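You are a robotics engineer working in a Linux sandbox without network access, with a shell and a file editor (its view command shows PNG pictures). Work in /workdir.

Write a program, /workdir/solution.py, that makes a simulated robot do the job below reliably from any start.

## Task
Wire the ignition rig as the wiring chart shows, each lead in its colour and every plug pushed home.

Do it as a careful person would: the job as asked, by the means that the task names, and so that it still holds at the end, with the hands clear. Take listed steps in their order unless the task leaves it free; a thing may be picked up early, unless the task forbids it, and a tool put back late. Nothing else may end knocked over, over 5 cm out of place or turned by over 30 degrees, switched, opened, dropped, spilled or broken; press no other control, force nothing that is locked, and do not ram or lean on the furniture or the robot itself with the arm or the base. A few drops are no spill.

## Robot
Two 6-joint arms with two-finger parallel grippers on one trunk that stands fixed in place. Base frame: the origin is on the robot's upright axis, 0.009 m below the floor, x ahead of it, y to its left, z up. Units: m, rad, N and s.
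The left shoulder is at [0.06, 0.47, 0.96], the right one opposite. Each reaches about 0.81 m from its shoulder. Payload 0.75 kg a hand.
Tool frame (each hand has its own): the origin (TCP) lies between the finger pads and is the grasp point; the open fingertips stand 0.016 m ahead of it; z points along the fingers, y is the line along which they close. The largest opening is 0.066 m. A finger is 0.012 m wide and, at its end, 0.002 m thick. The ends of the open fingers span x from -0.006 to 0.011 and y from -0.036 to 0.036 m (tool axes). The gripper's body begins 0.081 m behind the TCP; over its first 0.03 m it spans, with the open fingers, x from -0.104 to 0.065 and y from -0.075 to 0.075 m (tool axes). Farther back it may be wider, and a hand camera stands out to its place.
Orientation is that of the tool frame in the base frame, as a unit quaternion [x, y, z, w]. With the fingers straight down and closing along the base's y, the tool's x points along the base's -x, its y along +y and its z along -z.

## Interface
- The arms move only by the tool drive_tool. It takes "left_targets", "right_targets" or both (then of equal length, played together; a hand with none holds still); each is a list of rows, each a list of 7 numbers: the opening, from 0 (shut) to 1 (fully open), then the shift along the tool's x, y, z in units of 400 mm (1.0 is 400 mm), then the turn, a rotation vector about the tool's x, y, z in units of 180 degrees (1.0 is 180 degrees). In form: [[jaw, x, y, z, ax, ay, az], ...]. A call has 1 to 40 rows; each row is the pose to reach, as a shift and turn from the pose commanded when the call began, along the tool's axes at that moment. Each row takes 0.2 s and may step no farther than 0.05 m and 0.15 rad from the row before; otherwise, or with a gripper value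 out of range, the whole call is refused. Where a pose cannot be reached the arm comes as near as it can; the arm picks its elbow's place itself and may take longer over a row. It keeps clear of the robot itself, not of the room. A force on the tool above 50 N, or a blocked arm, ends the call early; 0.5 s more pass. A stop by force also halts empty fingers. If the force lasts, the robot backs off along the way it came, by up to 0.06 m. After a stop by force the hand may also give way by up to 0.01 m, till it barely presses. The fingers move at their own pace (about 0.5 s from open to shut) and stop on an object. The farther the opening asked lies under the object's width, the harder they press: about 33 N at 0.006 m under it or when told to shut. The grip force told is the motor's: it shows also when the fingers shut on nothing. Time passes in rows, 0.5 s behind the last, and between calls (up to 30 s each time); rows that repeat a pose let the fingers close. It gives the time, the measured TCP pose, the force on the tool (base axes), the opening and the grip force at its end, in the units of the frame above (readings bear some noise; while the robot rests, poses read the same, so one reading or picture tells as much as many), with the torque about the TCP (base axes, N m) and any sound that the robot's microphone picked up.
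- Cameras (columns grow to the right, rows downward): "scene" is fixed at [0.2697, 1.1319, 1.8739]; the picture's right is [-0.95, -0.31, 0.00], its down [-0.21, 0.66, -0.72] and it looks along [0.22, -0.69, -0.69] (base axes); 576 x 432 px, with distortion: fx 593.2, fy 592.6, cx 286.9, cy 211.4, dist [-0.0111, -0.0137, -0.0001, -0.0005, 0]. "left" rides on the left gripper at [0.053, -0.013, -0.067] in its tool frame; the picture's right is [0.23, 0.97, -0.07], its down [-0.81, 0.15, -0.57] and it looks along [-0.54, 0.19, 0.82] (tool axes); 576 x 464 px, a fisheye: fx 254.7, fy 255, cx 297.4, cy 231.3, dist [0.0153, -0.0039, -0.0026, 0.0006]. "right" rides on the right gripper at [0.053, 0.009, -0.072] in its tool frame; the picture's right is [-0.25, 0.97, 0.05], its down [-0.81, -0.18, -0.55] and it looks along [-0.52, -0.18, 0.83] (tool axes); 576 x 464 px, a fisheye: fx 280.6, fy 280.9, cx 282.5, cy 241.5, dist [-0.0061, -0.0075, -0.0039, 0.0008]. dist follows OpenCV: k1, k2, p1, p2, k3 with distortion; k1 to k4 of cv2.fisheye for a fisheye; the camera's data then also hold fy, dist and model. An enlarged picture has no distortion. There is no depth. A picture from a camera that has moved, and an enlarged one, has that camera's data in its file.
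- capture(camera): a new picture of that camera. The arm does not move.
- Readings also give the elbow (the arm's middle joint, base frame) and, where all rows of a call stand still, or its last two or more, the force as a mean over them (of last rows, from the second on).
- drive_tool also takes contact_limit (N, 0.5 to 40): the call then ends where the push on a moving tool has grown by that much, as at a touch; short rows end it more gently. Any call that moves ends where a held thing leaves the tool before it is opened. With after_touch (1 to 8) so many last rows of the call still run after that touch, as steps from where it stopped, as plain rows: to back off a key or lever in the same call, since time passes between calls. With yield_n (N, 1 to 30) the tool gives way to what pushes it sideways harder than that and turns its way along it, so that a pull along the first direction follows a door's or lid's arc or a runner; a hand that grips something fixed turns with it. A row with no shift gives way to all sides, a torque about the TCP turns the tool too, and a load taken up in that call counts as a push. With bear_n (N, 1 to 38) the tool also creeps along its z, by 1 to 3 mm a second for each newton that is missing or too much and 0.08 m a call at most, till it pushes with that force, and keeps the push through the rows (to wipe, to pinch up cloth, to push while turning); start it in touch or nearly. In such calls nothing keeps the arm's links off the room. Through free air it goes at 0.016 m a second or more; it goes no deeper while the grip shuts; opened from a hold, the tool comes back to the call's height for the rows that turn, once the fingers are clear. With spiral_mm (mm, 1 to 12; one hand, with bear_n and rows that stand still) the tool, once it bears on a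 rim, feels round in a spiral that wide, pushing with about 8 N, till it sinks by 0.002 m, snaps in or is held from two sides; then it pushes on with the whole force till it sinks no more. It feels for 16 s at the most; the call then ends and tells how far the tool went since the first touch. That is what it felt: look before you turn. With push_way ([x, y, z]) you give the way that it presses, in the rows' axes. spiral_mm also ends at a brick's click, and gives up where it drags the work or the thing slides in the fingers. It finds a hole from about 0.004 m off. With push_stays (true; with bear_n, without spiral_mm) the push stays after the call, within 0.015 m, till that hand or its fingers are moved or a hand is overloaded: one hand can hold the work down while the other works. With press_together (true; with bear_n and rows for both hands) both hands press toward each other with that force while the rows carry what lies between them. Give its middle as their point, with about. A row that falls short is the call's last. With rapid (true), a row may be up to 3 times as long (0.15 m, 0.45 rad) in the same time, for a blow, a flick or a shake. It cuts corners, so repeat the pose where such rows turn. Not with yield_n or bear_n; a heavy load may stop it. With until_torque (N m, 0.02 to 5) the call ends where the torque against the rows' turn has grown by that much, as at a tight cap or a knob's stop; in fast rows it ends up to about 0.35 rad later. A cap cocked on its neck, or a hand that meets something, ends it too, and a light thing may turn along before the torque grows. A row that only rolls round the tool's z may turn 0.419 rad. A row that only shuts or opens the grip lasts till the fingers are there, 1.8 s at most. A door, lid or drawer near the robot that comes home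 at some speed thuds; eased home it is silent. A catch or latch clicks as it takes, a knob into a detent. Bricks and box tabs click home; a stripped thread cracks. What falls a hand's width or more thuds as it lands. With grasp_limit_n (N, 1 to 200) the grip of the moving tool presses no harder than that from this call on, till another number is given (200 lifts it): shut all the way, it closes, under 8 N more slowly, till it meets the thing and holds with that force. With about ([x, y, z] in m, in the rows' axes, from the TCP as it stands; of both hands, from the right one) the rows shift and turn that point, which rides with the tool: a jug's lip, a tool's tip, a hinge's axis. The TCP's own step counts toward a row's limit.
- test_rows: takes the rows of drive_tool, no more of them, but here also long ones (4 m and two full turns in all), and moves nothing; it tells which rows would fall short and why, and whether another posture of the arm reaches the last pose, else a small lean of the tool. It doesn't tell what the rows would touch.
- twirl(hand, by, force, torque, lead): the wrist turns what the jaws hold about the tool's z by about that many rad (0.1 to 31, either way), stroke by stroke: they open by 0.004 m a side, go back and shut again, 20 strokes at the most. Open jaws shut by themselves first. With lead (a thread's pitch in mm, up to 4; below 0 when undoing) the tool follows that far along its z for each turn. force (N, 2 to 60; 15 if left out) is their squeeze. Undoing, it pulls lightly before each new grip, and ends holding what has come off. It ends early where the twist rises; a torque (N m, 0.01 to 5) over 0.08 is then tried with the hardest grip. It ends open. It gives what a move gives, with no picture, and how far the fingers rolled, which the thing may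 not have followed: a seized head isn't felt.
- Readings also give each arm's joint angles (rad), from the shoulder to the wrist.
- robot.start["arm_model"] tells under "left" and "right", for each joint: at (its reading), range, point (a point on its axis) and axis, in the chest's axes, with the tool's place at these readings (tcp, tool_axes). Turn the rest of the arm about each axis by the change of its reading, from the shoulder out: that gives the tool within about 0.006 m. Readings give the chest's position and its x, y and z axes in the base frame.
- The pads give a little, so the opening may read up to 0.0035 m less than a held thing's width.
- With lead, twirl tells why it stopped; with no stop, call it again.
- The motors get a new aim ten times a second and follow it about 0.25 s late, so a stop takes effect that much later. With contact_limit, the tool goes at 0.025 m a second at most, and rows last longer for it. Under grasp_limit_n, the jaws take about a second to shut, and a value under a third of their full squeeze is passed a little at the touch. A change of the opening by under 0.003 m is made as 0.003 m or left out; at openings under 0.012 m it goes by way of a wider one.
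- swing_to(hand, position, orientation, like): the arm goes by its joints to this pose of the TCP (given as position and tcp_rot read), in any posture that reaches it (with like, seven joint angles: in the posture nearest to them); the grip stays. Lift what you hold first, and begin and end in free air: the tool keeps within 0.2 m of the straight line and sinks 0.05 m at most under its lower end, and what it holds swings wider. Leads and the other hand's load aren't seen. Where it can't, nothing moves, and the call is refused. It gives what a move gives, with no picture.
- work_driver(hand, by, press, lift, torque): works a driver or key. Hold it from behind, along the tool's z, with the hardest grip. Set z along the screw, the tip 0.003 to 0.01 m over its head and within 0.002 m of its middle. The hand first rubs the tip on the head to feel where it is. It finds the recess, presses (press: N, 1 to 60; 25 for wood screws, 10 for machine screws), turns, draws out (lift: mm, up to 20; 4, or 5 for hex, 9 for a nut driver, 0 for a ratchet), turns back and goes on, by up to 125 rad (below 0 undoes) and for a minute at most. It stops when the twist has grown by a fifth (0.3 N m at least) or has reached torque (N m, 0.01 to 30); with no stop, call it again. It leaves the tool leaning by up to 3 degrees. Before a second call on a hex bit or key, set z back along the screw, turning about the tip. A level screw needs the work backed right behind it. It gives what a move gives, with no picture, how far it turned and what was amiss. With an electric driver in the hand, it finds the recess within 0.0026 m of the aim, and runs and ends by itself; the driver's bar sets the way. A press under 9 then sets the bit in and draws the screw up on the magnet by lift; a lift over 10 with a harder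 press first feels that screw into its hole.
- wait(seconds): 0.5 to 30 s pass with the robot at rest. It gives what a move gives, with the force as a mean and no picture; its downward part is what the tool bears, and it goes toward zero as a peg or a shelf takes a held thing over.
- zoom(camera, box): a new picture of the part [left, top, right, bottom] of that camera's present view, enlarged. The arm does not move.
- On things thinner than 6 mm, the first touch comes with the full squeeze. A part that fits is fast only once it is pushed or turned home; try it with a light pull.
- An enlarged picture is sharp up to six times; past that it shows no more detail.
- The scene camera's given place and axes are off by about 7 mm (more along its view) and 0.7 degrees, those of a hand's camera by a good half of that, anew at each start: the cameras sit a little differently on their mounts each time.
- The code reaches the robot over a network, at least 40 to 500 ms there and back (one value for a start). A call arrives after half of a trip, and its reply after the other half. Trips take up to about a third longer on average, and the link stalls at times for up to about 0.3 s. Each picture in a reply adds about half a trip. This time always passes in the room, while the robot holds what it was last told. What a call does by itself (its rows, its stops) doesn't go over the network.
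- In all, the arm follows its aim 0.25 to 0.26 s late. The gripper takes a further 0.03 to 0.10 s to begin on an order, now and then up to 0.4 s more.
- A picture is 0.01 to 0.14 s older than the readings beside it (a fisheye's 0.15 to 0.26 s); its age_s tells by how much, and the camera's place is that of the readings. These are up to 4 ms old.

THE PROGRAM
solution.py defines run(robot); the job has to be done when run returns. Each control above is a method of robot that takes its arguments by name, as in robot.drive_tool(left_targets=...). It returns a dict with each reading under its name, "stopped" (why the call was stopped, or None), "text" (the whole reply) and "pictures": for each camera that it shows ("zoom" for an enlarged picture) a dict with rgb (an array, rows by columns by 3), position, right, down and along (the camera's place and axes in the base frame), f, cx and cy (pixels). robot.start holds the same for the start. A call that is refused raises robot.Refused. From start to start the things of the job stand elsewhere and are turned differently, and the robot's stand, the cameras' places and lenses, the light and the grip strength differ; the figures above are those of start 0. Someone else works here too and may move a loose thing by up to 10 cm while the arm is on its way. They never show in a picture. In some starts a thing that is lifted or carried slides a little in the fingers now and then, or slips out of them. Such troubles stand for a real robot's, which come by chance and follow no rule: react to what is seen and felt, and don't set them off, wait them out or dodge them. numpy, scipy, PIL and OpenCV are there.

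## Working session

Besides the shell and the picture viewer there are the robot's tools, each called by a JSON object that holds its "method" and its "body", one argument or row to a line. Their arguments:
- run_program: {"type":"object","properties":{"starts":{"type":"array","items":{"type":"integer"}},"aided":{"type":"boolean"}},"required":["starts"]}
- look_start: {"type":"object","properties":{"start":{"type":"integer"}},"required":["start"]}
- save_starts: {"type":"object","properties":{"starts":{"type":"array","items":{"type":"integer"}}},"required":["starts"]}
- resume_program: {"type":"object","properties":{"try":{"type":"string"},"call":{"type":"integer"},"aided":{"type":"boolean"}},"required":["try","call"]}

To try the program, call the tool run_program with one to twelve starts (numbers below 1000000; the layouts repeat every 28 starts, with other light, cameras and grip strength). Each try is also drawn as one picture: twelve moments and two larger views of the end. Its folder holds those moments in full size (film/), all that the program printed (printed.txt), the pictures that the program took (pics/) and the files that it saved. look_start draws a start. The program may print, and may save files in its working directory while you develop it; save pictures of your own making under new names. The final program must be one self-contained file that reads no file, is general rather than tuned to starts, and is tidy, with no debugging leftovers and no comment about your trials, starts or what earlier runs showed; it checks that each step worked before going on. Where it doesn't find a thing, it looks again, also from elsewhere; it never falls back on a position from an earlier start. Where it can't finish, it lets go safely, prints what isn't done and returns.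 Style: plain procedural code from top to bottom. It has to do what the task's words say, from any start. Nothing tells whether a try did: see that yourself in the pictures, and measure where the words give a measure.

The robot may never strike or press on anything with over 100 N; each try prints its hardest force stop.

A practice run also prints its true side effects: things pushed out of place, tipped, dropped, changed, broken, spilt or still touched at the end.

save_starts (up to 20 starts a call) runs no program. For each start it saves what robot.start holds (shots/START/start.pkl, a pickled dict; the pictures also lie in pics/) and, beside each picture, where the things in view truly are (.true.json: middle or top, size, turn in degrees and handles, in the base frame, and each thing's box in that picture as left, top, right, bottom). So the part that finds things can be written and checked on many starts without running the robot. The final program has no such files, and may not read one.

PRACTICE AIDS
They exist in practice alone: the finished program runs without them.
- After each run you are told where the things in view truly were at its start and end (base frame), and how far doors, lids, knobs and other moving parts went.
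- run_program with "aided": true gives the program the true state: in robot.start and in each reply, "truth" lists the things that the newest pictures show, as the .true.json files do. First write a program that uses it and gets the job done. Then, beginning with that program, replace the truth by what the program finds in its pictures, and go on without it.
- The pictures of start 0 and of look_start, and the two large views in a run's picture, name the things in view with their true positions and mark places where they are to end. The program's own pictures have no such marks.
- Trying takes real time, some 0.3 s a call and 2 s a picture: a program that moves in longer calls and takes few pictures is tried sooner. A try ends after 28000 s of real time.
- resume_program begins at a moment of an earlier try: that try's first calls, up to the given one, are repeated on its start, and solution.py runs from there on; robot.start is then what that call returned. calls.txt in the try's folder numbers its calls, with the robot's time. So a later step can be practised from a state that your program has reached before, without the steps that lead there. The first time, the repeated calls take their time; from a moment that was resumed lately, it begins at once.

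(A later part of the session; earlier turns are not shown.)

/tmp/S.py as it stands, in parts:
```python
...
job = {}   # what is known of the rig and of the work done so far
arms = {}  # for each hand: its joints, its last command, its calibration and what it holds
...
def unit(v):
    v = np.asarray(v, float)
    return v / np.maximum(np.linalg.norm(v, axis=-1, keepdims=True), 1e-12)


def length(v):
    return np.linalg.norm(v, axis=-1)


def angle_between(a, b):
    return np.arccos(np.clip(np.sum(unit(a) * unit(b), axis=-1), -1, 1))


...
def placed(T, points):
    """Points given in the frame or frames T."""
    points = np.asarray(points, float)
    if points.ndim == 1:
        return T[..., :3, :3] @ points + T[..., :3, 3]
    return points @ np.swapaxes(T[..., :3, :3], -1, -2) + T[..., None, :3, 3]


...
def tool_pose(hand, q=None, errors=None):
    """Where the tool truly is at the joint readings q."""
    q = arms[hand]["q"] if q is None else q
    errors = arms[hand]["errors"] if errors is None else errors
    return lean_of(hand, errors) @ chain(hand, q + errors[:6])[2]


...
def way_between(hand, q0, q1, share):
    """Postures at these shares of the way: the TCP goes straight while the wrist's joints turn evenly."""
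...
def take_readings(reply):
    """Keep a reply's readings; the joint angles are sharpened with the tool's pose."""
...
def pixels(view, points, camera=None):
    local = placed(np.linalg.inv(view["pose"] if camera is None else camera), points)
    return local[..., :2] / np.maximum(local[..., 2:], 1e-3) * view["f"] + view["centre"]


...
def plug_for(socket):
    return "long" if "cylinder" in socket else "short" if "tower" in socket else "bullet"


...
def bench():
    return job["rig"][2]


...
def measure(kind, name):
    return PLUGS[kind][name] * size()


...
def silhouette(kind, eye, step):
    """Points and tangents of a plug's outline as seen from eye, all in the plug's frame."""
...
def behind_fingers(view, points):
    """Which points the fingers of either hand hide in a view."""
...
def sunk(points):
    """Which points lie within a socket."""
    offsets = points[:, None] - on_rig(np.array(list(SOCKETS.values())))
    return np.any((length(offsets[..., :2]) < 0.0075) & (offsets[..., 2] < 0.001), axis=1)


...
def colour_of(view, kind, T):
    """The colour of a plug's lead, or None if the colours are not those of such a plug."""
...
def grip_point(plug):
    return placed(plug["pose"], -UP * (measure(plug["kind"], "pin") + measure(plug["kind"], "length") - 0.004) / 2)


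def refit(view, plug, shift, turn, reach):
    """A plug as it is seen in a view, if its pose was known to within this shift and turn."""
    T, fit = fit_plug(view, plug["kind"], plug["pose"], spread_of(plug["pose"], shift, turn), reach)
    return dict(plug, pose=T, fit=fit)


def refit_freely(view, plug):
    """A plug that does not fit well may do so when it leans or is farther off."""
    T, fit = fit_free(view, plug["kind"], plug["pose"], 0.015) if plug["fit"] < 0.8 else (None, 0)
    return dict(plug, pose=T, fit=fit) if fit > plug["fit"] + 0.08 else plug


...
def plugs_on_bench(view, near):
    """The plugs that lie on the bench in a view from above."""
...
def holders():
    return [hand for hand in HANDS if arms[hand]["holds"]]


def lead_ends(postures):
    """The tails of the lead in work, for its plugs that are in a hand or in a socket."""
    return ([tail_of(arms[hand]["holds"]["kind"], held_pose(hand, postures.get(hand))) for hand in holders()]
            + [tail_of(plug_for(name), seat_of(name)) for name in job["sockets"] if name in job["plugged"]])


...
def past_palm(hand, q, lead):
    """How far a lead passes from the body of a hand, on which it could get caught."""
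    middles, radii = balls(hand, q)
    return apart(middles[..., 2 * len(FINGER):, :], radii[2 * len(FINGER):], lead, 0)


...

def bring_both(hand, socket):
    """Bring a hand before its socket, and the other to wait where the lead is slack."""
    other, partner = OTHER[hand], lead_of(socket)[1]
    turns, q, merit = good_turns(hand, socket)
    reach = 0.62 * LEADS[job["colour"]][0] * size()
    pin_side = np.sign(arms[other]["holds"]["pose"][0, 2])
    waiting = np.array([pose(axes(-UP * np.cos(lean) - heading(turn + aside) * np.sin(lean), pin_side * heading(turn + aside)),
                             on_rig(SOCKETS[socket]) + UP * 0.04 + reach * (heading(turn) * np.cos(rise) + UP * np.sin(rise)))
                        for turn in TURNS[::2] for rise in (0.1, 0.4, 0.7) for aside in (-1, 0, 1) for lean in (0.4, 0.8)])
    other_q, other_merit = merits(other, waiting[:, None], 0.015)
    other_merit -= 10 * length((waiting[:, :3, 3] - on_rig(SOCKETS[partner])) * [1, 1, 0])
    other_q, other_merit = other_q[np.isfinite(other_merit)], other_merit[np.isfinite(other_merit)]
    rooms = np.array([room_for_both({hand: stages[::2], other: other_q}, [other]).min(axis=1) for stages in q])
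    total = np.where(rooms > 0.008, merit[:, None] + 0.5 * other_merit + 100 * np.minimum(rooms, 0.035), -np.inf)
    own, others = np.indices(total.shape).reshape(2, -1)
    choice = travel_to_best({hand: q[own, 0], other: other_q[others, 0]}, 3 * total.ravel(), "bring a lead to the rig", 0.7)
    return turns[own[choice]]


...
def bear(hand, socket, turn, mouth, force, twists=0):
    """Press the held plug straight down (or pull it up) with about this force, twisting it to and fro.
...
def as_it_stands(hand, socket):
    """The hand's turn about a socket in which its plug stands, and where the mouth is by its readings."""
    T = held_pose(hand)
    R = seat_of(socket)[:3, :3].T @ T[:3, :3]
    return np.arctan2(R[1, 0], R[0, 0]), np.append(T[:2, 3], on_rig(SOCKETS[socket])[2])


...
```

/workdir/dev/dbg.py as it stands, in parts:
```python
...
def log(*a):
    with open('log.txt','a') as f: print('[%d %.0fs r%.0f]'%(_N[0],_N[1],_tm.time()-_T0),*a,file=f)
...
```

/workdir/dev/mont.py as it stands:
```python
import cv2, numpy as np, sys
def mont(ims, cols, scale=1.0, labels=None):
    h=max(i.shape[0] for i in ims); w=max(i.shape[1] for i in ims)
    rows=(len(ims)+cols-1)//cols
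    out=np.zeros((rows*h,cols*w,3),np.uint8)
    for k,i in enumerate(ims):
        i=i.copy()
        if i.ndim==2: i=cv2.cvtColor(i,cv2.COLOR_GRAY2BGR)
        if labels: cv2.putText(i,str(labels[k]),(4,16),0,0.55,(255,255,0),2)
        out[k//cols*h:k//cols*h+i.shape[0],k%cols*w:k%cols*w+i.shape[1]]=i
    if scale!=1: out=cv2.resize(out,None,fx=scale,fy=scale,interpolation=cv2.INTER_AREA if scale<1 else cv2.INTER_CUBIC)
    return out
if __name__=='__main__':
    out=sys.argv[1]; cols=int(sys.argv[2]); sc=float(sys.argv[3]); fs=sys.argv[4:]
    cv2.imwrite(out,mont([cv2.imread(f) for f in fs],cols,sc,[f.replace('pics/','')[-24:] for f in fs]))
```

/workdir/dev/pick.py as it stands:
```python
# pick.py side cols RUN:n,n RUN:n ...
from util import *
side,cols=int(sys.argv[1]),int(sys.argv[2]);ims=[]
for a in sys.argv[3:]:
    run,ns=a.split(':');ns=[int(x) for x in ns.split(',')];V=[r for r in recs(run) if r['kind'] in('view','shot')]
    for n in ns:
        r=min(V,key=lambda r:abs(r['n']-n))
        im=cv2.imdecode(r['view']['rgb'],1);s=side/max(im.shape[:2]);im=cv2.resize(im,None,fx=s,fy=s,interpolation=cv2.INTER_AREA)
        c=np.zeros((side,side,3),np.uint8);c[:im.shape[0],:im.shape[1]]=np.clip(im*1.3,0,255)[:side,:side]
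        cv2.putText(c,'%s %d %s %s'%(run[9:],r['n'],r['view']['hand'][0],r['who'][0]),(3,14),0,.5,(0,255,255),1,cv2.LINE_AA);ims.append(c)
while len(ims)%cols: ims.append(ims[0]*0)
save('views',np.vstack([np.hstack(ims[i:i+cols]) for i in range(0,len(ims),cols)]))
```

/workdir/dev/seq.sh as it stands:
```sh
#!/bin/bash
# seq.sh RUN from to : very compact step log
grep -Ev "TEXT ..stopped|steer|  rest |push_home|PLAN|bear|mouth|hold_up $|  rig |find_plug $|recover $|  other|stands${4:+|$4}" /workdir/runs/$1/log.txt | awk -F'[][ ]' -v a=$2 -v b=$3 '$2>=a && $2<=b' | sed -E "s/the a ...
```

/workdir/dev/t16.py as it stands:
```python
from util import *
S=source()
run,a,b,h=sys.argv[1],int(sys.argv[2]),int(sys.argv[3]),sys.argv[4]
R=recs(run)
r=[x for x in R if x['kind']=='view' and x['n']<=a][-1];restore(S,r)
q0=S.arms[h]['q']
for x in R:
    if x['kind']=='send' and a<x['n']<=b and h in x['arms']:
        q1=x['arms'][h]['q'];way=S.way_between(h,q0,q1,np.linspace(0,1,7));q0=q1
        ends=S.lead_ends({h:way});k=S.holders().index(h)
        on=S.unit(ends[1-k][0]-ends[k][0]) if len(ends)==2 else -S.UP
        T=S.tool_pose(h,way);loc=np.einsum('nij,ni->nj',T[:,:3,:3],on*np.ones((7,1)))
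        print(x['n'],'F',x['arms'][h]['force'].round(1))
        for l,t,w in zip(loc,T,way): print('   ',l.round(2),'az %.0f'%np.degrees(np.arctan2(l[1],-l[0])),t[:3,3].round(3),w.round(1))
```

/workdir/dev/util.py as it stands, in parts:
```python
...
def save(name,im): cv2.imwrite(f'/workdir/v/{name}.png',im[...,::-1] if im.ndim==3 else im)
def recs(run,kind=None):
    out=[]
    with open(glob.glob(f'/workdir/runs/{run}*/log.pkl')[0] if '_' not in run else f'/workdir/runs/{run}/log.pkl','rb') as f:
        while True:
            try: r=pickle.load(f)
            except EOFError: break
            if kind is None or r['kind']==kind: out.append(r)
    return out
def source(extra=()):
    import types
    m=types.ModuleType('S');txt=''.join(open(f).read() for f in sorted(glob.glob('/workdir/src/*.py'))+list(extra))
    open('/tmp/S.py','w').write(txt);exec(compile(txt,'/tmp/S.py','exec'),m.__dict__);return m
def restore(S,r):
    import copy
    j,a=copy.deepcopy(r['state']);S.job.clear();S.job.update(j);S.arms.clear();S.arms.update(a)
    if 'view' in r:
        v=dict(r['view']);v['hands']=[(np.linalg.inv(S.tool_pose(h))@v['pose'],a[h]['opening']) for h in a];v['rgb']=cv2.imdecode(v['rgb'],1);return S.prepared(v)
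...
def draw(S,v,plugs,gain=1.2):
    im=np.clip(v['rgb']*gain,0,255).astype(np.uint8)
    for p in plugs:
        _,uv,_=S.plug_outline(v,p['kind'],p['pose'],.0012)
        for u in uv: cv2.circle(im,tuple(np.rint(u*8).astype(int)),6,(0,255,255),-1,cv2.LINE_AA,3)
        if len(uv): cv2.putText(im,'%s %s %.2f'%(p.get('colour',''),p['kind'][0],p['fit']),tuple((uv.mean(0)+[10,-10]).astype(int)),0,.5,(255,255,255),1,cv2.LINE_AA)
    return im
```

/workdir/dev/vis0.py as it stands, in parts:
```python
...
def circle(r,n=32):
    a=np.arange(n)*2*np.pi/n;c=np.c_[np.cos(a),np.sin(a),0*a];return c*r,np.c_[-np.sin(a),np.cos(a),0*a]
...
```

```bash
cd /workdir/dev && cat > t29.py <<'E'
# pick views: replay survey + pick fits
from util import *
S=source();ims=[]
for run,n in (('024_start119',379),('024_start119',411),('024_start120',300),('024_start127',207),('024_start122',384)):
    V=[r for r in recs(run,'view') if r['n']<=n]
    k=max(i for i,r in enumerate(V) if r['who'][0]=='survey')
    v=restore(S,V[k]);plugs=S.plugs_on_bench(v,V[k]['target'])
    plug=min(plugs,key=lambda p:S.length(S.grip_point(p)-V[k+1]['target']))
    for r in V[k+1:]:
        v=restore(S,r);before=plug
        plug=S.refit_freely(v,S.refit(v,plug,(0.01,0.01,0.003),0.1,0.008 if r is V[k+1] else .003))
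        print(run,r['n'],plug['kind'],round(plug['fit'],2),S.colour_of(v,plug['kind'],plug['pose']),(S.grip_point(plug)-S.grip_point(before))*1000,plug['pose'][:3,2].round(2),'h %.1f'%((S.grip_point(plug)[2]-S.bench())*1000))
    im=draw(S,v,[plug]);end=S.measure(plug['kind'],'length')
    for u in S.pixels(v,S.placed(plug['pose'],-S.UP*np.array([[end+.004],[end+.011]]))): cv2.circle(im,tuple(u.astype(int)),4,(0,255,0),-1)
    ims.append(cv2.resize(im,(300,300),interpolation=cv2.INTER_AREA))
save('a',np.hstack(ims))
E
python3 t29.py
```

```text
024_start119 377 long 1.0 red [0.0869 0.743  1.3442] [ 0.83  0.56 -0.01] h 11.7
024_start119 379 long 0.0 red [0. 0. 0.] [ 0.83  0.56 -0.01] h 11.7
024_start119 411 long 0.0 red [0. 0. 0.] [-0.76  0.65 -0.03] h 9.5
024_start120 300 short 0.0 blue [0. 0. 0.] [-0.18  0.98  0.01] h 7.8
024_start127 207 long 0.71 red [ 0.0342 -1.2632 -1.6187] [-0.61 -0.77  0.18] h 13.0
024_start122 384 short 0.47 blue [ 0.997  -0.9187  0.5608] [ 0.24 -0.97 -0.03] h 8.3
```

View /workdir/v/a.png

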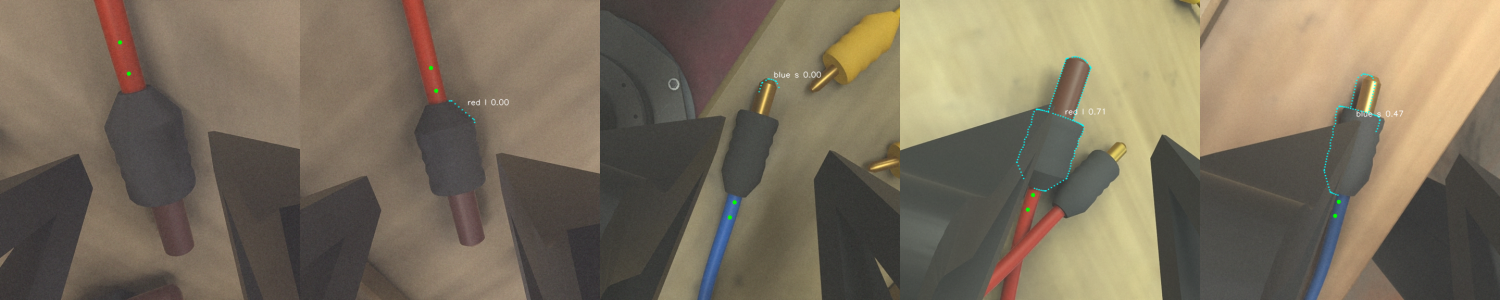

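```bash
cd /workdir/dev && cat > /tmp/d.py <<'E'
import sys;sys.path.insert(0,'/workdir/dev')
from util import *
S=source()
for run,n in (('024_start119',411),('024_start120',300),('024_start127',207),('024_start122',384)):
    V=[r for r in recs(run,'view') if r['n']<=n]
    k=max(i for i,r in enumerate(V) if r['who'][0]=='survey')
    v=restore(S,V[k]);plugs=S.plugs_on_bench(v,V[k]['target'])
    plug=min(plugs,key=lambda p:S.length(S.grip_point(p)-V[k+1]['target']))
    v=restore(S,V[-1]);T=plug['pose']
    points,_=S.silhouette(plug['kind'],S.placed(np.linalg.inv(T),v['pose'][:3,3]),.001);P=S.placed(T,points)
    print(len(points),S.behind_fingers(v,P).sum(),S.sunk(P).sum(),[(c[:3,3],o) for c,o in v['hands']],S.placed(np.linalg.inv(S.tool_pose(v['hand'])),S.grip_point(plug)),[S.behind_fingers(dict(v,hands=[h]),P).sum() for h in v['hands']])
E
python3 /tmp/d.py
```

```text
181 167 0 [(array([-0.2151, -0.8085,  0.2266]), 0.043), (array([ 0.0364,  0.021 , -0.0617]), 0.033)] [-0.0037 -0.0018  0.0586] [np.int64(0), np.int64(167)]
143 128 0 [(array([ 0.0429, -0.0173, -0.0706]), 0.03), (array([0.0622, 0.5262, 0.2161]), 0.0244)] [-0.0198 -0.0003  0.0581] [np.int64(128), np.int64(0)]
189 8 0 [(array([ 0.0564, -0.0172, -0.0739]), 0.0357), (array([-0.1752,  0.7135,  0.2111]), 0.0347)] [-0.0303 -0.0144  0.047 ] [np.int64(8), np.int64(0)]
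156 43 0 [(array([ 0.0484, -0.0205, -0.0715]), 0.031), (array([0.0208, 0.3487, 0.209 ]), 0.0554)] [-0.0254 -0.0133  0.0585] [np.int64(43), np.int64(0)]
```

```bash
cd /workdir
cd dev && cat > t30.py <<'E'
# azimuth of the other end round the held plug's axis (0 front, 180 behind) along two-handed routes
from util import *
S=source()
for d in sorted(glob.glob('/workdir/runs/%s_start*'%sys.argv[1])):
    run=d.split('/')[-1];R=recs(run);out=[]
    for i,r in enumerate(R):
        if r['kind']=='mark' and r['name'].startswith('bring_both') and r['n']<900:
            restore(S,r);h=r['name'].split()[1];Q=[{k:S.arms[k]['q'] for k in S.HANDS}]
            for c in R[i+1:]:
                if c['kind']=='mark': break
                if c['kind']=='call': S.take_readings(c['reply']);Q.append({k:S.arms[k]['q'] for k in S.HANDS})
            if len(Q)<2: continue
            W={k:np.vstack([S.way_between(k,a[k],b[k],np.linspace(0,1,25)) for a,b in zip(Q,Q[1:])]) for k in S.HANDS}
            ends=S.lead_ends(W);k=S.holders().index(h);T=S.tool_pose(h,W[h])
            on=S.unit(ends[1-k][0]-ends[k][0]);ax=ends[k][1];front=S.unit(T[:,:3,2]-ax*np.sum(T[:,:3,2]*ax,1)[:,None])
            az=np.degrees(np.unwrap(np.arctan2(np.sum(on*T[:,:3,1],1),np.sum(on*front,1))));po=np.degrees(S.angle_between(on,ax))
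            az-=360*np.round(az[-1]/360)
            chord=ends[k][0][:,None]+(ends[1-k][0]-ends[k][0])[:,None]*np.linspace(0,1,12)[:,None]
            pp=S.past_palm(h,W[h],chord)*1000
            if np.abs(az[po>20]).max()>150 or pp[-1]<10: out.append('%d %s %.0f/%.0f>%.0f/%.0f pp %.0f %.0f %.0f'%(r['n'],S.job['colour'][0],az[0],po[0],az[-1],po[-1],pp[0],pp.min(),pp[-1]))
    print(run[9:],' | '.join(out))
E
python3 t30.py 024
```

```text
113 302 b -78/16>49/63 pp 67 12 69
114 
115 
116 
119 475 r 258/30>-12/56 pp 57 -15 70
120 
121 
122 701 r 128/29>-15/81 pp 29 12 68
125 
127 
134 315 r -260/16>-140/98 pp 27 -16 22
138 
```

```bash
cd /workdir/dev && sed -e "s/if np.abs(az\[po>20\]).max()>150 or pp\[-1\]<10:/if (run[9:],r['n']) in (('115',284),('116',334),('116',347),('134',315)): print(az[::3].round(),po[::3].round(),pp[::3].round(),(S.past_palm(h,W[h],S.lead_from(ends))*1000)[::3].round(),[e[0][-1] for e in ends],[e[1][-1] for e in ends],sep='\\\\n')\n            if 0:/" t30.py > /tmp/t30b.py && PYTHONPATH=. python3 /tmp/t30b.py 024 | grep -v '^1[0-9][0-9] $'; sed -i "s/np.abs(az\[po>20\]).max()>150 or pp\[-1\]<10/abs(az[-1])>100/" t30.py; python3 t30.py 024
```

```text
113 
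114 
115 284 r -98/31>-118/57 pp 58 36 36
116 334 r -93/31>-137/95 pp 60 12 19 | 339 r -137/96>-139/98 pp 21 20 23 | 343 r -139/98>-140/99 pp 23 22 24 | 347 r -140/99>-110/83 pp 24 24 43
119 
120 
121 
122 
125 
127 
134 315 r -260/16>-140/98 pp 27 -16 22 | 722 y -115/7>-101/71 pp 35 35 48
138 Traceback (most recent call last):
  File "/tmp/t30b.py", line 2, in <module>
    from util import *
  File "/workdir/dev/util.py", line 1, in <module>
    import sys,pickle,cv2,numpy as np,glob
ModuleNotFoundError: No module named 'cv2'
```

```bash
cd /workdir/dev && python3 - <<'E'
from util import *
S=source()
r=[r for r in recs('024_start115','mark') if r['n']==649][-1];restore(S,r);h='right';print(r['name'])
turn,mouth=S.as_it_stands(h,'cylinder 4');A=S.arms[h]
S.send=lambda c,**k:print(np.array(c[h])[:4])
print(A['q'],A['command'],A['range'].T,A['errors'][:6],sep='\n');S.bear(h,'cylinder 4',turn,mouth,-4,1)
E
cd ..; dev/seq.sh 024_start116 45 135 | cut -c1-110; dev/seq.sh 024_start125 45 70;  dev/seq.sh 024_start125 140 175; cd dev; cat t21.py | head -30
```

```text
recover 
[ 0.6643  0.9485  0.9255  0.2428  0.4104 -0.284 ]
[ 0.6624  1.0367  0.9895  0.239   0.4509 -0.2935]
[[-3.0543 -1.8151  0.0349 -3.0543 -1.8326 -3.0543]
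 [ 3.0543  1.2217  3.1067  3.0543  2.1991  3.0543]]
[-0.0009  0.0019 -0.0016 -0.0059  0.0139 -0.0046]
[[ 0.6623  0.9852  0.9603  0.2412  0.4314 -0.2896]
 [ 0.6622  0.9336  0.9311  0.2435  0.4119 -0.2858]
 [ 0.6622  0.8895  0.906   0.2454  0.3952 -0.2825]
 [ 0.6813  0.8854  0.9141  0.0775  0.378  -0.0703]]
[45] seen [(red, short, 0.99), (red, short, 0.98), (red, long, 0.96), (red, long, 0.88)]
[45] pick_up R
[54] hold R phi -89.9 long open 10.1 bite 8.5 ps -18.3 3.5
[55] hold_up R
[56] hold R phi -89.9 long open 10.1 bite 8.5 ps -18.3 3.5
[56] hand_over L
[58] hold R phi -89.9 long open 10.1 bite 8.5 ps -18.3 3.5
[68] hold L 0.89 phi 49.7 long open 21.2 bite 13.2 ps 18.7 1.5
[71] hold L 0.95 phi 47.5 long open 21.2 bite 16.0 ps 17.2 -1.4
[71] take_hanging R
[72] hold_up L
[78] hold L 0.95 phi 47.8 long open 21.2 bite 16.0 ps 17.2 -1.4
[82] hold L 0.96 phi 48.2 long open 21.2 bite 16.1 ps 17.2 -1.4
[86] hold L 0.98 phi 48.7 long open 21.2 bite 15.9 ps 17.3 -1.3
[90] hold L 0.96 phi 49.1 long open 21.2 bite 15.9 ps 17.3 -1.2
[91] TROUBLE the hanging plug is not seen [take_hanging, see_hanging]
[96] hold L 0.98 phi 49.6 long open 21.2 bite 15.9 ps 17.3 -1.2
[96] take_hanging R
[96] hold_up L
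[103] hold L 0.90 phi 49.7 long open 21.2 bite 16.6 ps 16.8 -1.9
[107] hold L 0.91 phi 50.0 long open 21.2 bite 16.5 ps 16.9 -1.8
[112] hold L 0.90 phi 50.0 long open 21.2 bite 16.7 ps 16.8 -2.1
[117] hold L 0.90 phi 50.4 long open 21.2 bite 16.4 ps 17.0 -1.7
[118] TROUBLE the hanging plug is not seen [take_hanging, see_hanging]
[123] hold L 0.93 phi 50.5 long open 21.2 bite 16.5 ps 16.9 -1.9
[123] take_hanging R
[123] hold_up L
[129] hold L 0.97 phi 51.2 long open 21.2 bite 15.7 ps 17.2 -1.1
[133] hangs off red -86.4 -53.7 -21.7
[46] seen [(red, long, 1.0), (red, short, 1.0), (red, long, 0.99), (yellow, bullet, 0.97), (red, short, 0.91), (yellow, 
[46] pick_up L
[56] hold L 0.89 phi 48.3 long open 17.2 bite 10.5 ps 18.0 4.1
[57] hold_up L
[59] hold L 0.91 phi 48.3 long open 17.2 bite 10.5 ps 18.0 4.1
[59] take_hanging R
[59] hold_up L
[62] TEXT [heard: thud]
[67] hold L 0.92 phi 51.3 long open 17.2 bite 9.6 ps 18.0 5.1
[147] hold L 0.87 phi 48.7 long open 17.3 bite 8.7 ps 18.6 5.9
[148] hold_up L
[150] hold L 0.91 phi 48.7 long open 17.3 bite 8.7 ps 18.7 6.0
[150] take_hanging R
[150] hold_up L
[158] hold L 0.90 phi 52.4 long open 17.2 bite 8.0 ps 18.4 6.7
[162] hangs off red 75.3 -51.9 12.4
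[162] TROUBLE there is no room to take the hanging plug [take_hanging, best_of]
[167] hold L 0.90 phi 52.6 long open 17.2 bite 7.9 ps 18.5 6.8
[167] take_hanging R
[167] hold_up L
[173] hold L 0.82 phi 52.2 long open 17.2 bite 8.5 ps 18.3 6.2
# plugs_near on logged see_hanging views
from util import *
import time
S=source();ims=[]
for d in sorted(glob.glob('/workdir/runs/%s*'%sys.argv[1])):
    run=d.split('/')[-1];V=recs(run,'view');L=open(d+'/log.txt').read().split('\n')
    ev=[(int(l[1:].split()[0]),'hangs off' in l) for l in L if 'hangs off' in l or 'TROUBLE' in l]
    H=[r for r in V if r['who'][0]=='see_hanging']
    for i,r in enumerate(H):
        n,ok=[e for e in ev if e[0]>=r['n']][0]
        if i+1<len(H) and H[i+1]['n']<=n: ok=False
        if ok and len(sys.argv)<3: continue
        if run=="023_start9" and r["n"] not in (916,1231,1238,1276,1289,1328): continue
        v=restore(S,r);h=v['hand'];t=time.time()
        P=[p for p in S.plugs_near(v,S.job['parts'][h]['kind'],S.job['colour'],r['target']) if S.may_hang(p)]
        im=draw(S,v,P[:3]);side=300;s=side/max(im.shape[:2]);im=cv2.resize(im,None,fx=s,fy=s,interpolation=cv2.INTER_AREA)
        c=np.zeros((side,side,3),np.uint8);c[:im.shape[0],:im.shape[1]]=im[:side,:side]
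        cv2.putText(c,'%s:%d %s %s %s'%(run[9:],r['n'],S.job['colour'],S.job['parts'][h]['kind'],' '.join('%.2f'%p['fit'] for p in P)),(3,14),0,.45,(0,255,255),1,cv2.LINE_AA);ims.append(c)
print(len(ims),time.time()-t)
if len(ims)>24: ims=[ims[int(k)] for k in np.linspace(0,len(ims)-1,24)]
while len(ims)%6: ims.append(ims[0]*0)
save('views',np.vstack([np.hstack(ims[i:i+6]) for i in range(0,len(ims),6)]))
```

```bash
cd /workdir/dev && sed -i 's/side=300/side=250/' t21.py && python3 t21.py 024; grep -h "hangs off red" ../runs/024_*/log.txt | awk '{printf "%d,%d,%d ", $7,$8,$9}'
```

```text
56 5.636641979217529
13,-104,-7 -34,-18,-23 -36,-17,-24 -18,-83,-33 23,-4,-4 37,53,88 -40,-2,-19 -54,0,-24 19,-22,136 -78,-58,-21 -8,25,10 -26,-14,-16 -29,13,-13 -86,-53,-21 79,-47,20 -31,-15,-19 54,-54,115 25,110,4 62,25,98 -72,-54,-27 4,-70,-29 -45,-47,-25 55,57,-33 0,67,-27 -5,50,-19 39,65,-31 58,-75,1 -32,-4,103 -35,20,-16 -41,13,-18 -21,30,1 -22,29,2 -54,10,-23 -55,8,-25 61,20,90 -8,-96,-22 -41,29,-14 -24,30,7 78,-47,13 75,-51,12 -23,44,-6 -50,13,-23 -70,-72,-31 -10,25,10 -21,34,135 -37,7,-17 -42,-59,-31 -64,-73,-18 -7,24,12 45,65,-28 -9,-70,-23 -15,60,-24 -7,59,-26 -28,-1,-14 -49,0,-21 
```

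View /workdir/v/views.png

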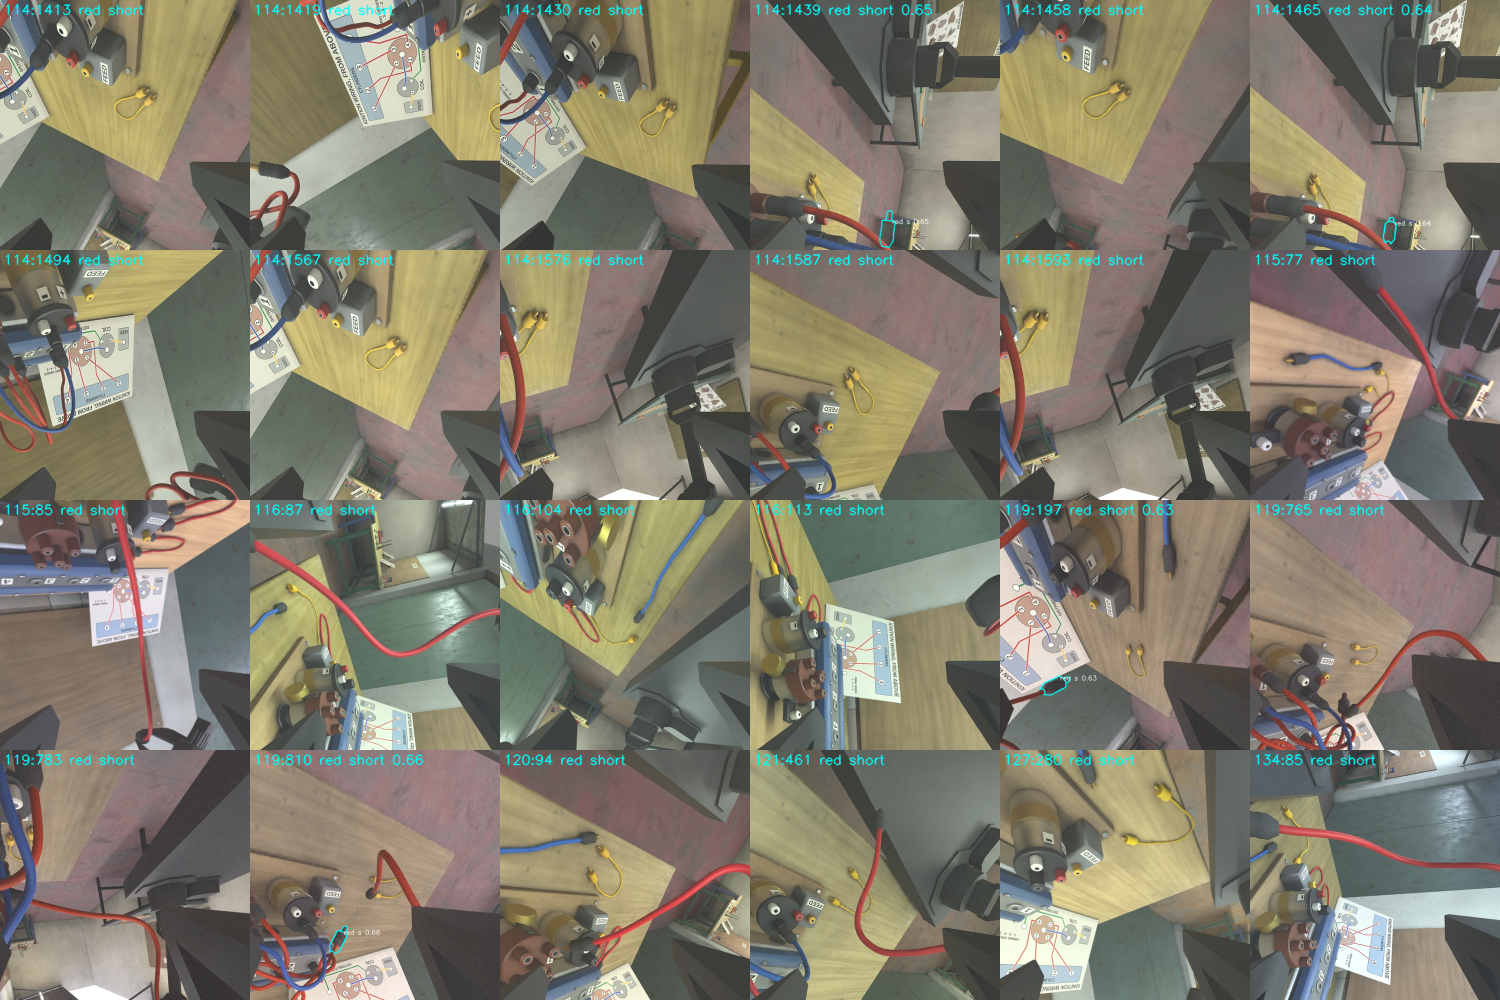

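```bash
cd /workdir/dev && python3 pick.py 375 4 024_start115:644 024_start114:610,1419 024_start122:728; cd ..; grep -E "stands" runs/024_*/log.txt | awk '{print $1, $(NF-1), $NF}' | sed -E "s/.*start([0-9]+).* (home|None|loose|empty) \['(.*)'\]/\2 \3/" | awk '{printf "%s %.1f\n",$1,$2}' | sort | uniq -c | tr '\n' ';'; echo; python3 - <<'E'
import glob,re,collections
for f in sorted(glob.glob('/workdir/runs/02[234]_*/log.txt')):
    D=collections.defaultdict(list)
    for l in open(f):
        m=re.search(r"stands (left|right) (.*) (home|None|loose|empty) \['(.*)'\]",l)
        if m: D[m[2]].append(m[3][0]+m[4][1:])
        if 'INSPECTED' in l: break
    o={k:' '.join(v) for k,v in D.items() if len(v)>3}
    if o: print(f[14:27],o)
E
```

```text
      1 None 0.0;      2 None 0.1;     15 None 0.2;      9 None 0.3;      4 None 0.4;     10 None 0.5;      2 None 0.6;     12 home 0.6;     25 home 0.7;     37 home 0.8;     48 home 0.9;     16 home 1.0;      1 loose 0.8;
023_start1/lo {'cylinder 1': 'l.89 N.57 l.87 l.74 l.86 N.48'}
024_start121/ {'points': 'N.18 N.24 N.31 N.37 N.26 N.18'}
024_start138/ {'far left tower': 'N.26 N.21 N.22 N.21 N.33 N.22'}
```

View /workdir/v/views.png

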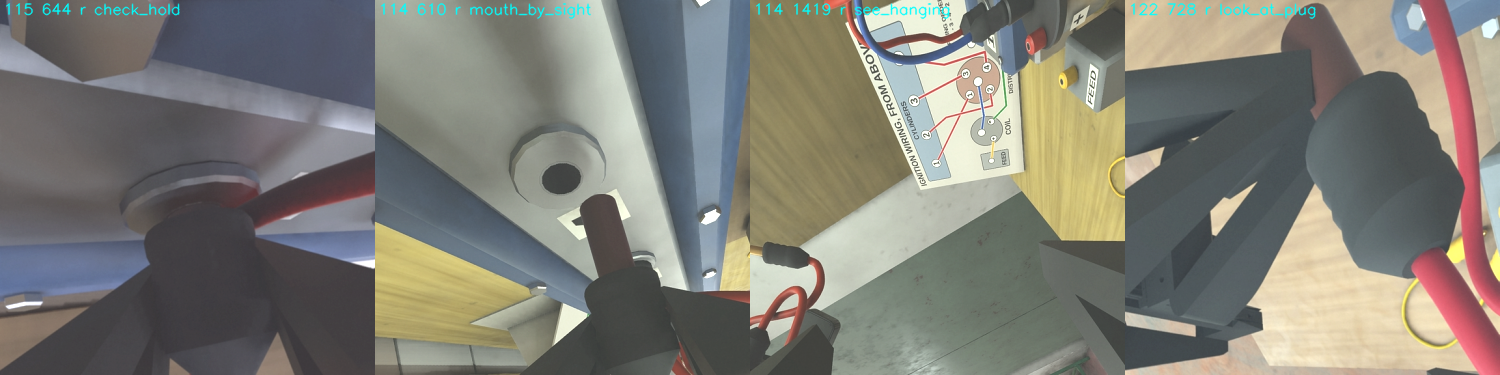

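```bash
cd /workdir && ls runs/024_start121; ls runs/024_start121/pics | tail -3; awk -F'[][ ]' '$2>=690 && $2<=790' runs/024_start121/log.txt | cut -c1-110 | sed -E 's/ [0-9]+s r[0-9]+//; s/ +/ /g; s/proud.shallow/ps/' | grep -Ev "steer (8|5|3.5|2.5|2.0|1.5|1.2)|hold" | (head -12; echo ...; tail -22); cd dev;  python3 - <<'E'
from util import *
V=[r for r in recs('024_start121','view') if 'state_of' in r['who']]
import re
ns=[l[1:].split()[0] for l in open('/workdir/runs/024_start121/log.txt') if 'stands' in l and 'points' in l]
import os;os.system('python3 pick.py 250 6 024_start121:'+','.join(ns)+' 024_start138:928,946,952,957,963,969')
E
```

```text
calls.txt
film
film.png
log.pkl
log.txt
pics
printed.txt
solution.py
903_zoom.png
904_zoom.json
904_zoom.png
[692] mouth 0.7 -0.2 0.4 2 True
[695] steer -3.0 -> 0.9 0.7 -0.0 F -10.3 -4.1 7.1
[696] bear 1.5 -> 1.8 0.9 -0.3 F -6.6 -2.7 6.3 tilt 0.5 0.4
[699] mouth 1.0 -0.6 0.6 1 True
[702] steer -3.0 -> 1.1 0.1 -0.4 F -6.2 -3.9 5.8
[703] bear 1.5 -> 1.2 0.3 -0.4 F -7.7 -3.2 7.9 tilt 0.5 0.5
[706] mouth 0.0 0.0 0.0 0 False
[710] steer -3.0 -> 1.0 0.2 -1.1 F -7.8 -4.2 7.6
[711] bear 1.5 -> 0.9 -0.1 -1.5 F -7.9 -4.8 6.8 tilt 0.3 0.4
[714] mouth 0.0 0.0 0.0 0 False
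[718] steer -3.0 -> 0.4 0.7 0.1 F 0.9 -1.5 5.8
[719] bear 1.5 -> 0.6 0.8 0.1 F -6.6 -4.5 8.6 tilt -0.1 0.4
...
```

View /workdir/v/views.png

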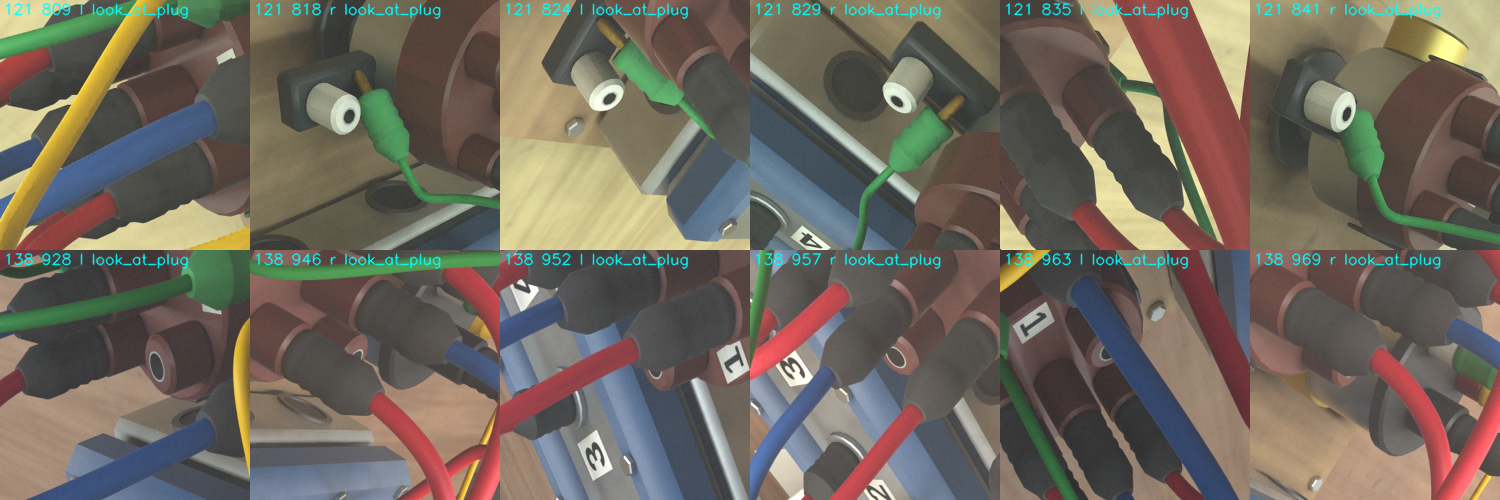

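```bash
cd /workdir && awk -F'[][ ]' '$2>=690 && $2<=700 || $2>=750 && $2<=800' runs/024_start121/log.txt | cut -c1-125 | sed -E 's/ [0-9]+s r[0-9]+//; s/ +/ /g; s/proud.shallow/ps/; s/hold right//; s/bullet open//; s/ tilt.*//' | grep -Ev "steer (8|5|3.5|2.5|2.0|1.5|1.2)|stands"; sed -n 61,202p src/40_rig.py | awk '/^def (match_marks|locate|camera_spread|find_marks|see_marks|marks_in)/,/^$/' | head -90; grep -n "^def" src/40_rig.py | tr '\n' ' '; cd dev; python3 pick.py 300 5 024_start121:691,692,706,766,776
```

```text
[691]  0.85 26.3 -0.2 19.7 phi 65.7  12.6 bite 9.9 ps 17.0 4.5
[692] mouth 0.7 -0.2 0.4 2 True
[695] steer -3.0 -> 0.9 0.7 -0.0 F -10.3 -4.1 7.1
[696] bear 1.5 -> 1.8 0.9 -0.3 F -6.6 -2.7 6.3
[698]  0.87 26.3 -0.2 19.7 phi 65.8  12.6 bite 9.9 ps 17.0 4.5
[699] mouth 1.0 -0.6 0.6 1 True
[753] steer 1.0 -> -0.7 -0.3 0.5 F 2.4 1.8 1.1
[754] steer -3.0 -> -0.4 -0.1 0.4 F -10.3 -5.5 7.7
[755] bear 1.5 -> 0.1 0.3 0.5 F -9.7 -7.0 8.9
[755] TROUBLE the hole of the points was not found ['next_step', 'plug_in', 'find_hole']
[755] MARK recover 
[760]  0.89 26.0 -0.3 20.3 phi 66.2  12.6 bite 9.0 ps 16.9 5.4
[760] MARK draw_out right points
[761] bear -4 -> 2.8 0.6 8.1 F 9.6 3.1 -5.7
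[762] steer 20.0 -> 2.0 0.8 20.1 F 8.2 3.5 -5.8
[763] MARK plug_in right points
[765]  0.86 26.3 -0.2 19.6 phi 66.1  12.6 bite 9.8 ps 16.9 4.6
[766] mouth -8.8 8.1 -0.9 1 False
[769] steer -3.0 -> 0.1 -0.8 -3.9 F -6.9 -2.9 4.5
[769] MARK push_home right points
[770] bear 7 -> -0.5 -0.5 -10.1 F -1.9 -1.4 5.7
[771]  0.88 26.1 -0.3 20.1 phi 65.6  12.6 bite 9.6 ps 17.0 4.9
[772] bear 9 -> 1.2 1.0 -10.1 F 1.7 -1.8 12.3
[773]  0.83 26.0 -0.3 20.2 phi 66.0  12.6 bite 9.2 ps 16.9 5.2
[774] bear 11 -> 1.0 1.2 -10.2 F 3.5 0.1 12.3
[775]  0.79 26.3 -0.3 19.5 phi 66.4  12.6 bite 9.7 ps 16.9 4.7
[776] bear 13 -> 1.2 0.7 -10.3 F 2.0 -1.9 15.7
[777]  0.70 25.7 -0.3 20.8 phi 66.8  12.6 bite 8.1 ps 16.8 6.2
[778] bear 15 -> 1.1 1.2 -10.2 F 4.3 0.6 16.0
[779]  0.69 25.9 -0.3 20.2 phi 66.5  12.6 bite 8.9 ps 16.7 5.5
[780] bear 17 -> 1.1 1.1 -10.7 F 1.4 -2.3 21.0
[781]  0.63 25.8 -0.3 20.3 phi 67.6  12.6 bite 8.1 ps 16.6 6.2
[782] bear 19 -> 1.0 1.7 -11.0 F 4.2 0.4 22.3
[783]  0.67 26.3 -0.3 18.5 phi 69.6  12.6 bite 8.9 ps 16.2 5.4
[784] bear 21 -> 0.6 0.4 -10.8 F -6.4 -2.1 27.1
[785]  0.75 28.3 -1.3 13.2 phi 65.5  12.6 bite 16.7 ps 16.1 -2.3
[786] bear 25 -> -1.1 -0.1 -17.1 F -1.6 -0.3 22.5
[787]  0.63 25.7 -0.3 13.4 phi 81.8  12.6 bite 7.1 ps 13.1 6.0
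[788] bear 0 -> 1.1 3.0 6.7 F -1.5 -0.1 3.2
[792] MARK inspect 
def camera_spread(view):
    """The covariance of a calibrated camera's pose."""
    hand, q = view["hand"], view["q"]
    J = gap(tool_pose(hand, q) @ mount_of(hand), tool_pose(hand, q + np.diag(JOINT_PLAY) * 0.01) @ mount_of(hand))
    return J.T @ J * 1e4 + np.diag([0.0007] * 3 + [0.001] * 3) ** 2

def find_marks(view, spread):
    """Candidates for the marks in view: place, pixel, score, exactness (px) and the mark's number."""
    found = []
    for number, (name, middle, (points, tangents), exact) in enumerate(MARKS):
        place = on_rig(middle)
        sight = place - view["pose"][:3, 3]
        if name in job["plugged"] or unit(sight)[2] > -0.2 or unit(sight) @ view["pose"][:3, 2] < 0.3:
            continue
        uv, normals = outline(view, on_rig(points + middle), tangents @ rig_frame()[:3, :3].T)
        if not inside(view, uv).all() or np.ptp(uv, axis=0).max() < 7:
            continue
        pixel, J = slopes(lambda d: pixels(view, place, nudged(view["pose"], d)), np.zeros(6), 1e-5)
        reach = np.clip(2.5 * np.sqrt(np.diag(J @ spread @ J.T)) + 3, 0, 150).astype(int)
        scores = outline_scores(view, uv, normals, reach)
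        for peak in peaks(scores, 0.25, 3 if reach.max() > 8 else 1):
            shift, fit = outline_shift(view, uv + peak - reach, normals)
            if fit > 0.45:
                found.append((place, pixel + peak - reach + shift, scores[peak[1], peak[0]],
                              np.hypot(0.3, exact * view["f"] / length(sight)), number))
    return [np.array(column) for column in zip(*found)]

def locate(view, spread=None):
    """Correct a view's camera pose by the rig's marks; gives the names of the marks that were used."""
    spread = camera_spread(view) if spread is None else spread
    start, search = view["pose"], spread
    for slack in (2.5, 0.5):
        candidates = find_marks(view, search)
        if candidates:
            places, uv, scores, exact, numbers = candidates
            expected, J = slopes(lambda d: pixels(view, places, nudged(view["pose"], d)), np.zeros(6), 1e-5)
            chosen = agreeing_marks(uv - expected, J, scores, exact + slack, numbers, search)
        if not candidates or not chosen:
            view["pose"] = start
            return []
        d = gap(start, view["pose"])
        for _ in range(5):
            expected, J = slopes(lambda d: pixels(view, places[chosen], nudged(start, d)), d, 1e-5)
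            miss = uv[chosen] - expected
            weight = 1 / (exact[chosen] ** 2 + np.minimum(length(miss), 6) ** 2 / 3)
            sureness = np.einsum("n,nia,nib->ab", weight, J, J)
            search = np.linalg.inv(sureness + np.linalg.inv(spread))
            d = d + search @ (np.einsum("n,nia,ni->a", weight, J, miss) - np.linalg.solve(spread, d))
        view.update(pose=nudged(start, d), sureness=sureness)
        search = np.linalg.inv(sureness / 25 + np.linalg.inv(spread))
    return [MARKS[k][0] for k in numbers[chosen]]

17:def plug_for(socket): 21:def lead_of(socket): 26:def ring(radius, count=32): 31:def polygon(corners, count): 37:def oblong(a, b): 56:def rig_frame(rig=None): 61:def on_rig(points): 65:def bench(): 69:def size(): 73:def camera_spread(view): 80:def find_marks(view, spread): 102:def agreeing_marks(misses, J, scores, exact, numbers, spread): 125:def locate(view, spread=None): 151:def spot_rig(view): 168:def camera_on_rig(hand, q, unknowns): 175:def calibrate(view): 
```

View /workdir/v/views.png

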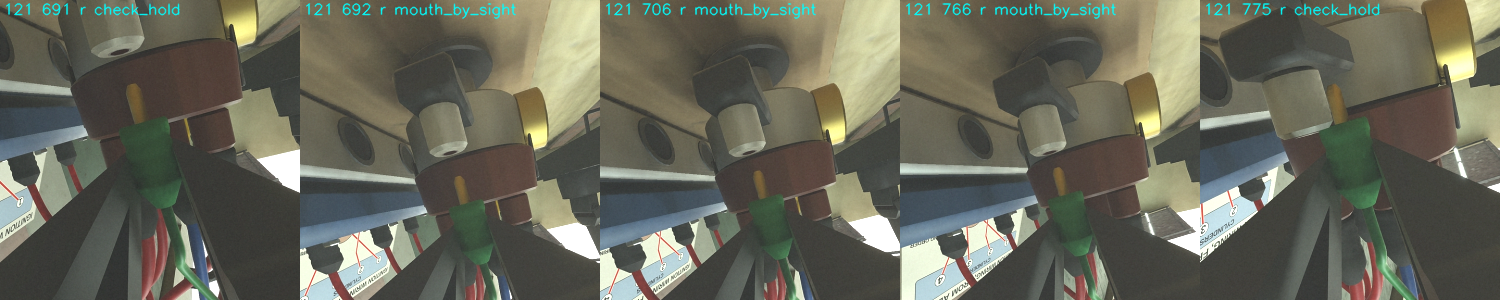

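```bash
cd /workdir/dev && cat > t31.py <<'E'
# hole-finding statistics: attempts, where the hole truly was against the first aim (along sight, across), snap force
from util import *
import re,collections
S=source();rows=collections.defaultdict(list)
for d in sorted(glob.glob('/workdir/runs/%s_start*'%sys.argv[1])):
    run=d.split('/')[-1];cur=None;V={r['n']:r for r in recs(run,'view') if r['who'][0]=='mouth_by_sight'}
    for l in open(d+'/log.txt'):
        if not l.startswith('['): continue
        n=int(l[1:].split()[0])
        m=re.search(r'MARK plug_in (left|right) (.*)',l)
        if m: cur=dict(h=m[1],s=m[2],mouths=[],tips=[],F=[],n=n)
        if not cur: continue
        m=re.search(r'mouth (\S+) (\S+) (\S+) (\d+)',l)
        if m: cur['mouths'].append([float(x) for x in m.groups()]);cur['v']=n
        m=re.search(r'bear (\S+) -> (\S+) (\S+) (\S+)',l)
        if m and float(m[1])>2: cur['F'].append(float(m[1]));cur['tips'].append([float(x) for x in m.groups()[1:]])
        if 'snap' in l and cur['tips']:
            restore(S,V[cur['v']]);T=S.tool_pose(cur['h']);a=S.unit(T[:3,2]*[1,1,0]);t=np.array(cur['tips']);off=t[:-1].sum(0)*.7+t[-1]
            rows[S.plug_for(cur['s'])].append((len(cur['mouths']),off@a,off@np.cross(S.UP,a),cur['F'][-1],len(cur['F'])));cur=None
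for k,v in rows.items():
    v=np.array(v);print(k,len(v),'attempts',np.bincount(v[:,0].astype(int))[1:],'along %.1f+-%.1f across %.1f+-%.1f'%(v[:,1].mean(),v[:,1].std(),v[:,2].mean(),v[:,2].std()),'force before snap',np.percentile(v[:,3],[50,90,100]),'pushes',np.percentile(v[:,4],[50,90,100]))
E
python3 t31.py 024; grep -h mouth ../runs/024_*/log.txt | awk '{d=sqrt($5*$5+$6*$6); if(d>4) print $5,$6,$7,$8,$9}' | tr '\n' ';'; cd ..; dev/seq.sh 024_start114 560 608 | cut -c1-100; cd dev; python3 t16.py 024_start114 585 608 right | tail -12 | cut -c1-170
```

```text
short 72 attempts [68  2  2] along -0.7+-6.0 across -0.2+-1.0 force before snap [ 9. 11. 13.] pushes [2. 3. 5.]
long 45 attempts [42  3] along -0.5+-1.0 across -0.1+-0.7 force before snap [11. 11. 19.] pushes [3. 4. 7.]
bullet 39 attempts [33  1  1  0  3  0  1] along 0.2+-0.9 across 0.1+-0.6 force before snap [ 7. 11. 11.] pushes [1. 3. 4.]
-3.6 3.4 -0.3 1 False;-8.8 8.1 -0.9 1 False;[570] hold R 0.92 phi 65.4 short open 14.9 bite 14.4 ps 17.8 0.1
[570] bring_both R near R tower
[572] plug_in R near R tower
[574] hold R 0.76 phi 65.9 short open 15.8 bite 14.4 ps 17.8 0.1
[582] hold R 0.73 phi 65.2 short open 15.9 bite 14.6 ps 17.7 -0.1
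[584] hold R 0.65 phi 63.0 short open 15.9 bite 14.8 ps 17.7 -0.3
[585] TEXT [heard: snap]
[589] hand_over R
[592] hold L phi 103.4 long open 9.8 bite 9.1 ps -19.3 4.6
[602] hold R 0.60 phi 48.6 long open 20.1 bite 11.7 ps 17.6 3.0
[605] hold R 0.75 phi 46.2 long open 20.5 bite 9.4 ps 18.5 5.2
[607] plug_in R cylinder 4
    [-0.83  0.39  0.4 ] az 25 [ 0.459 -0.195  0.976] [ 0.3  0.2  1.8  1.   0.9 -1.4]
    [-0.79  0.49  0.36] az 32 [ 0.491 -0.209  0.971] [ 0.3  0.3  1.7  0.9  0.9 -1.5]
    [-0.76  0.57  0.31] az 37 [ 0.522 -0.222  0.965] [ 0.3  0.4  1.6  0.9  1.  -1.5]
    [-0.75  0.62  0.26] az 40 [ 0.553 -0.236  0.96 ] [ 0.2  0.5  1.4  0.8  1.  -1.5]
608 F [-11.6  -2.    2.2]
    [-0.75  0.62  0.26] az 40 [ 0.553 -0.236  0.96 ] [ 0.2  0.5  1.4  0.8  1.  -1.5]
    [-0.75  0.62  0.22] az 39 [ 0.555 -0.232  0.952] [ 0.2  0.5  1.4  0.8  1.  -1.5]
    [-0.76  0.62  0.19] az 39 [ 0.557 -0.228  0.945] [ 0.2  0.5  1.4  0.9  1.  -1.5]
    [-0.77  0.62  0.16] az 39 [ 0.558 -0.224  0.937] [ 0.3  0.5  1.4  0.9  0.9 -1.5]
    [-0.78  0.62  0.12] az 38 [ 0.56  -0.22   0.929] [ 0.3  0.5  1.4  0.9  0.9 -1.6]
    [-0.78  0.61  0.09] az 38 [ 0.561 -0.216  0.922] [ 0.3  0.6  1.4  0.9  0.9 -1.6]
    [-0.79  0.61  0.06] az 38 [ 0.563 -0.212  0.914] [ 0.3  0.6  1.4  0.9  0.9 -1.6]
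```

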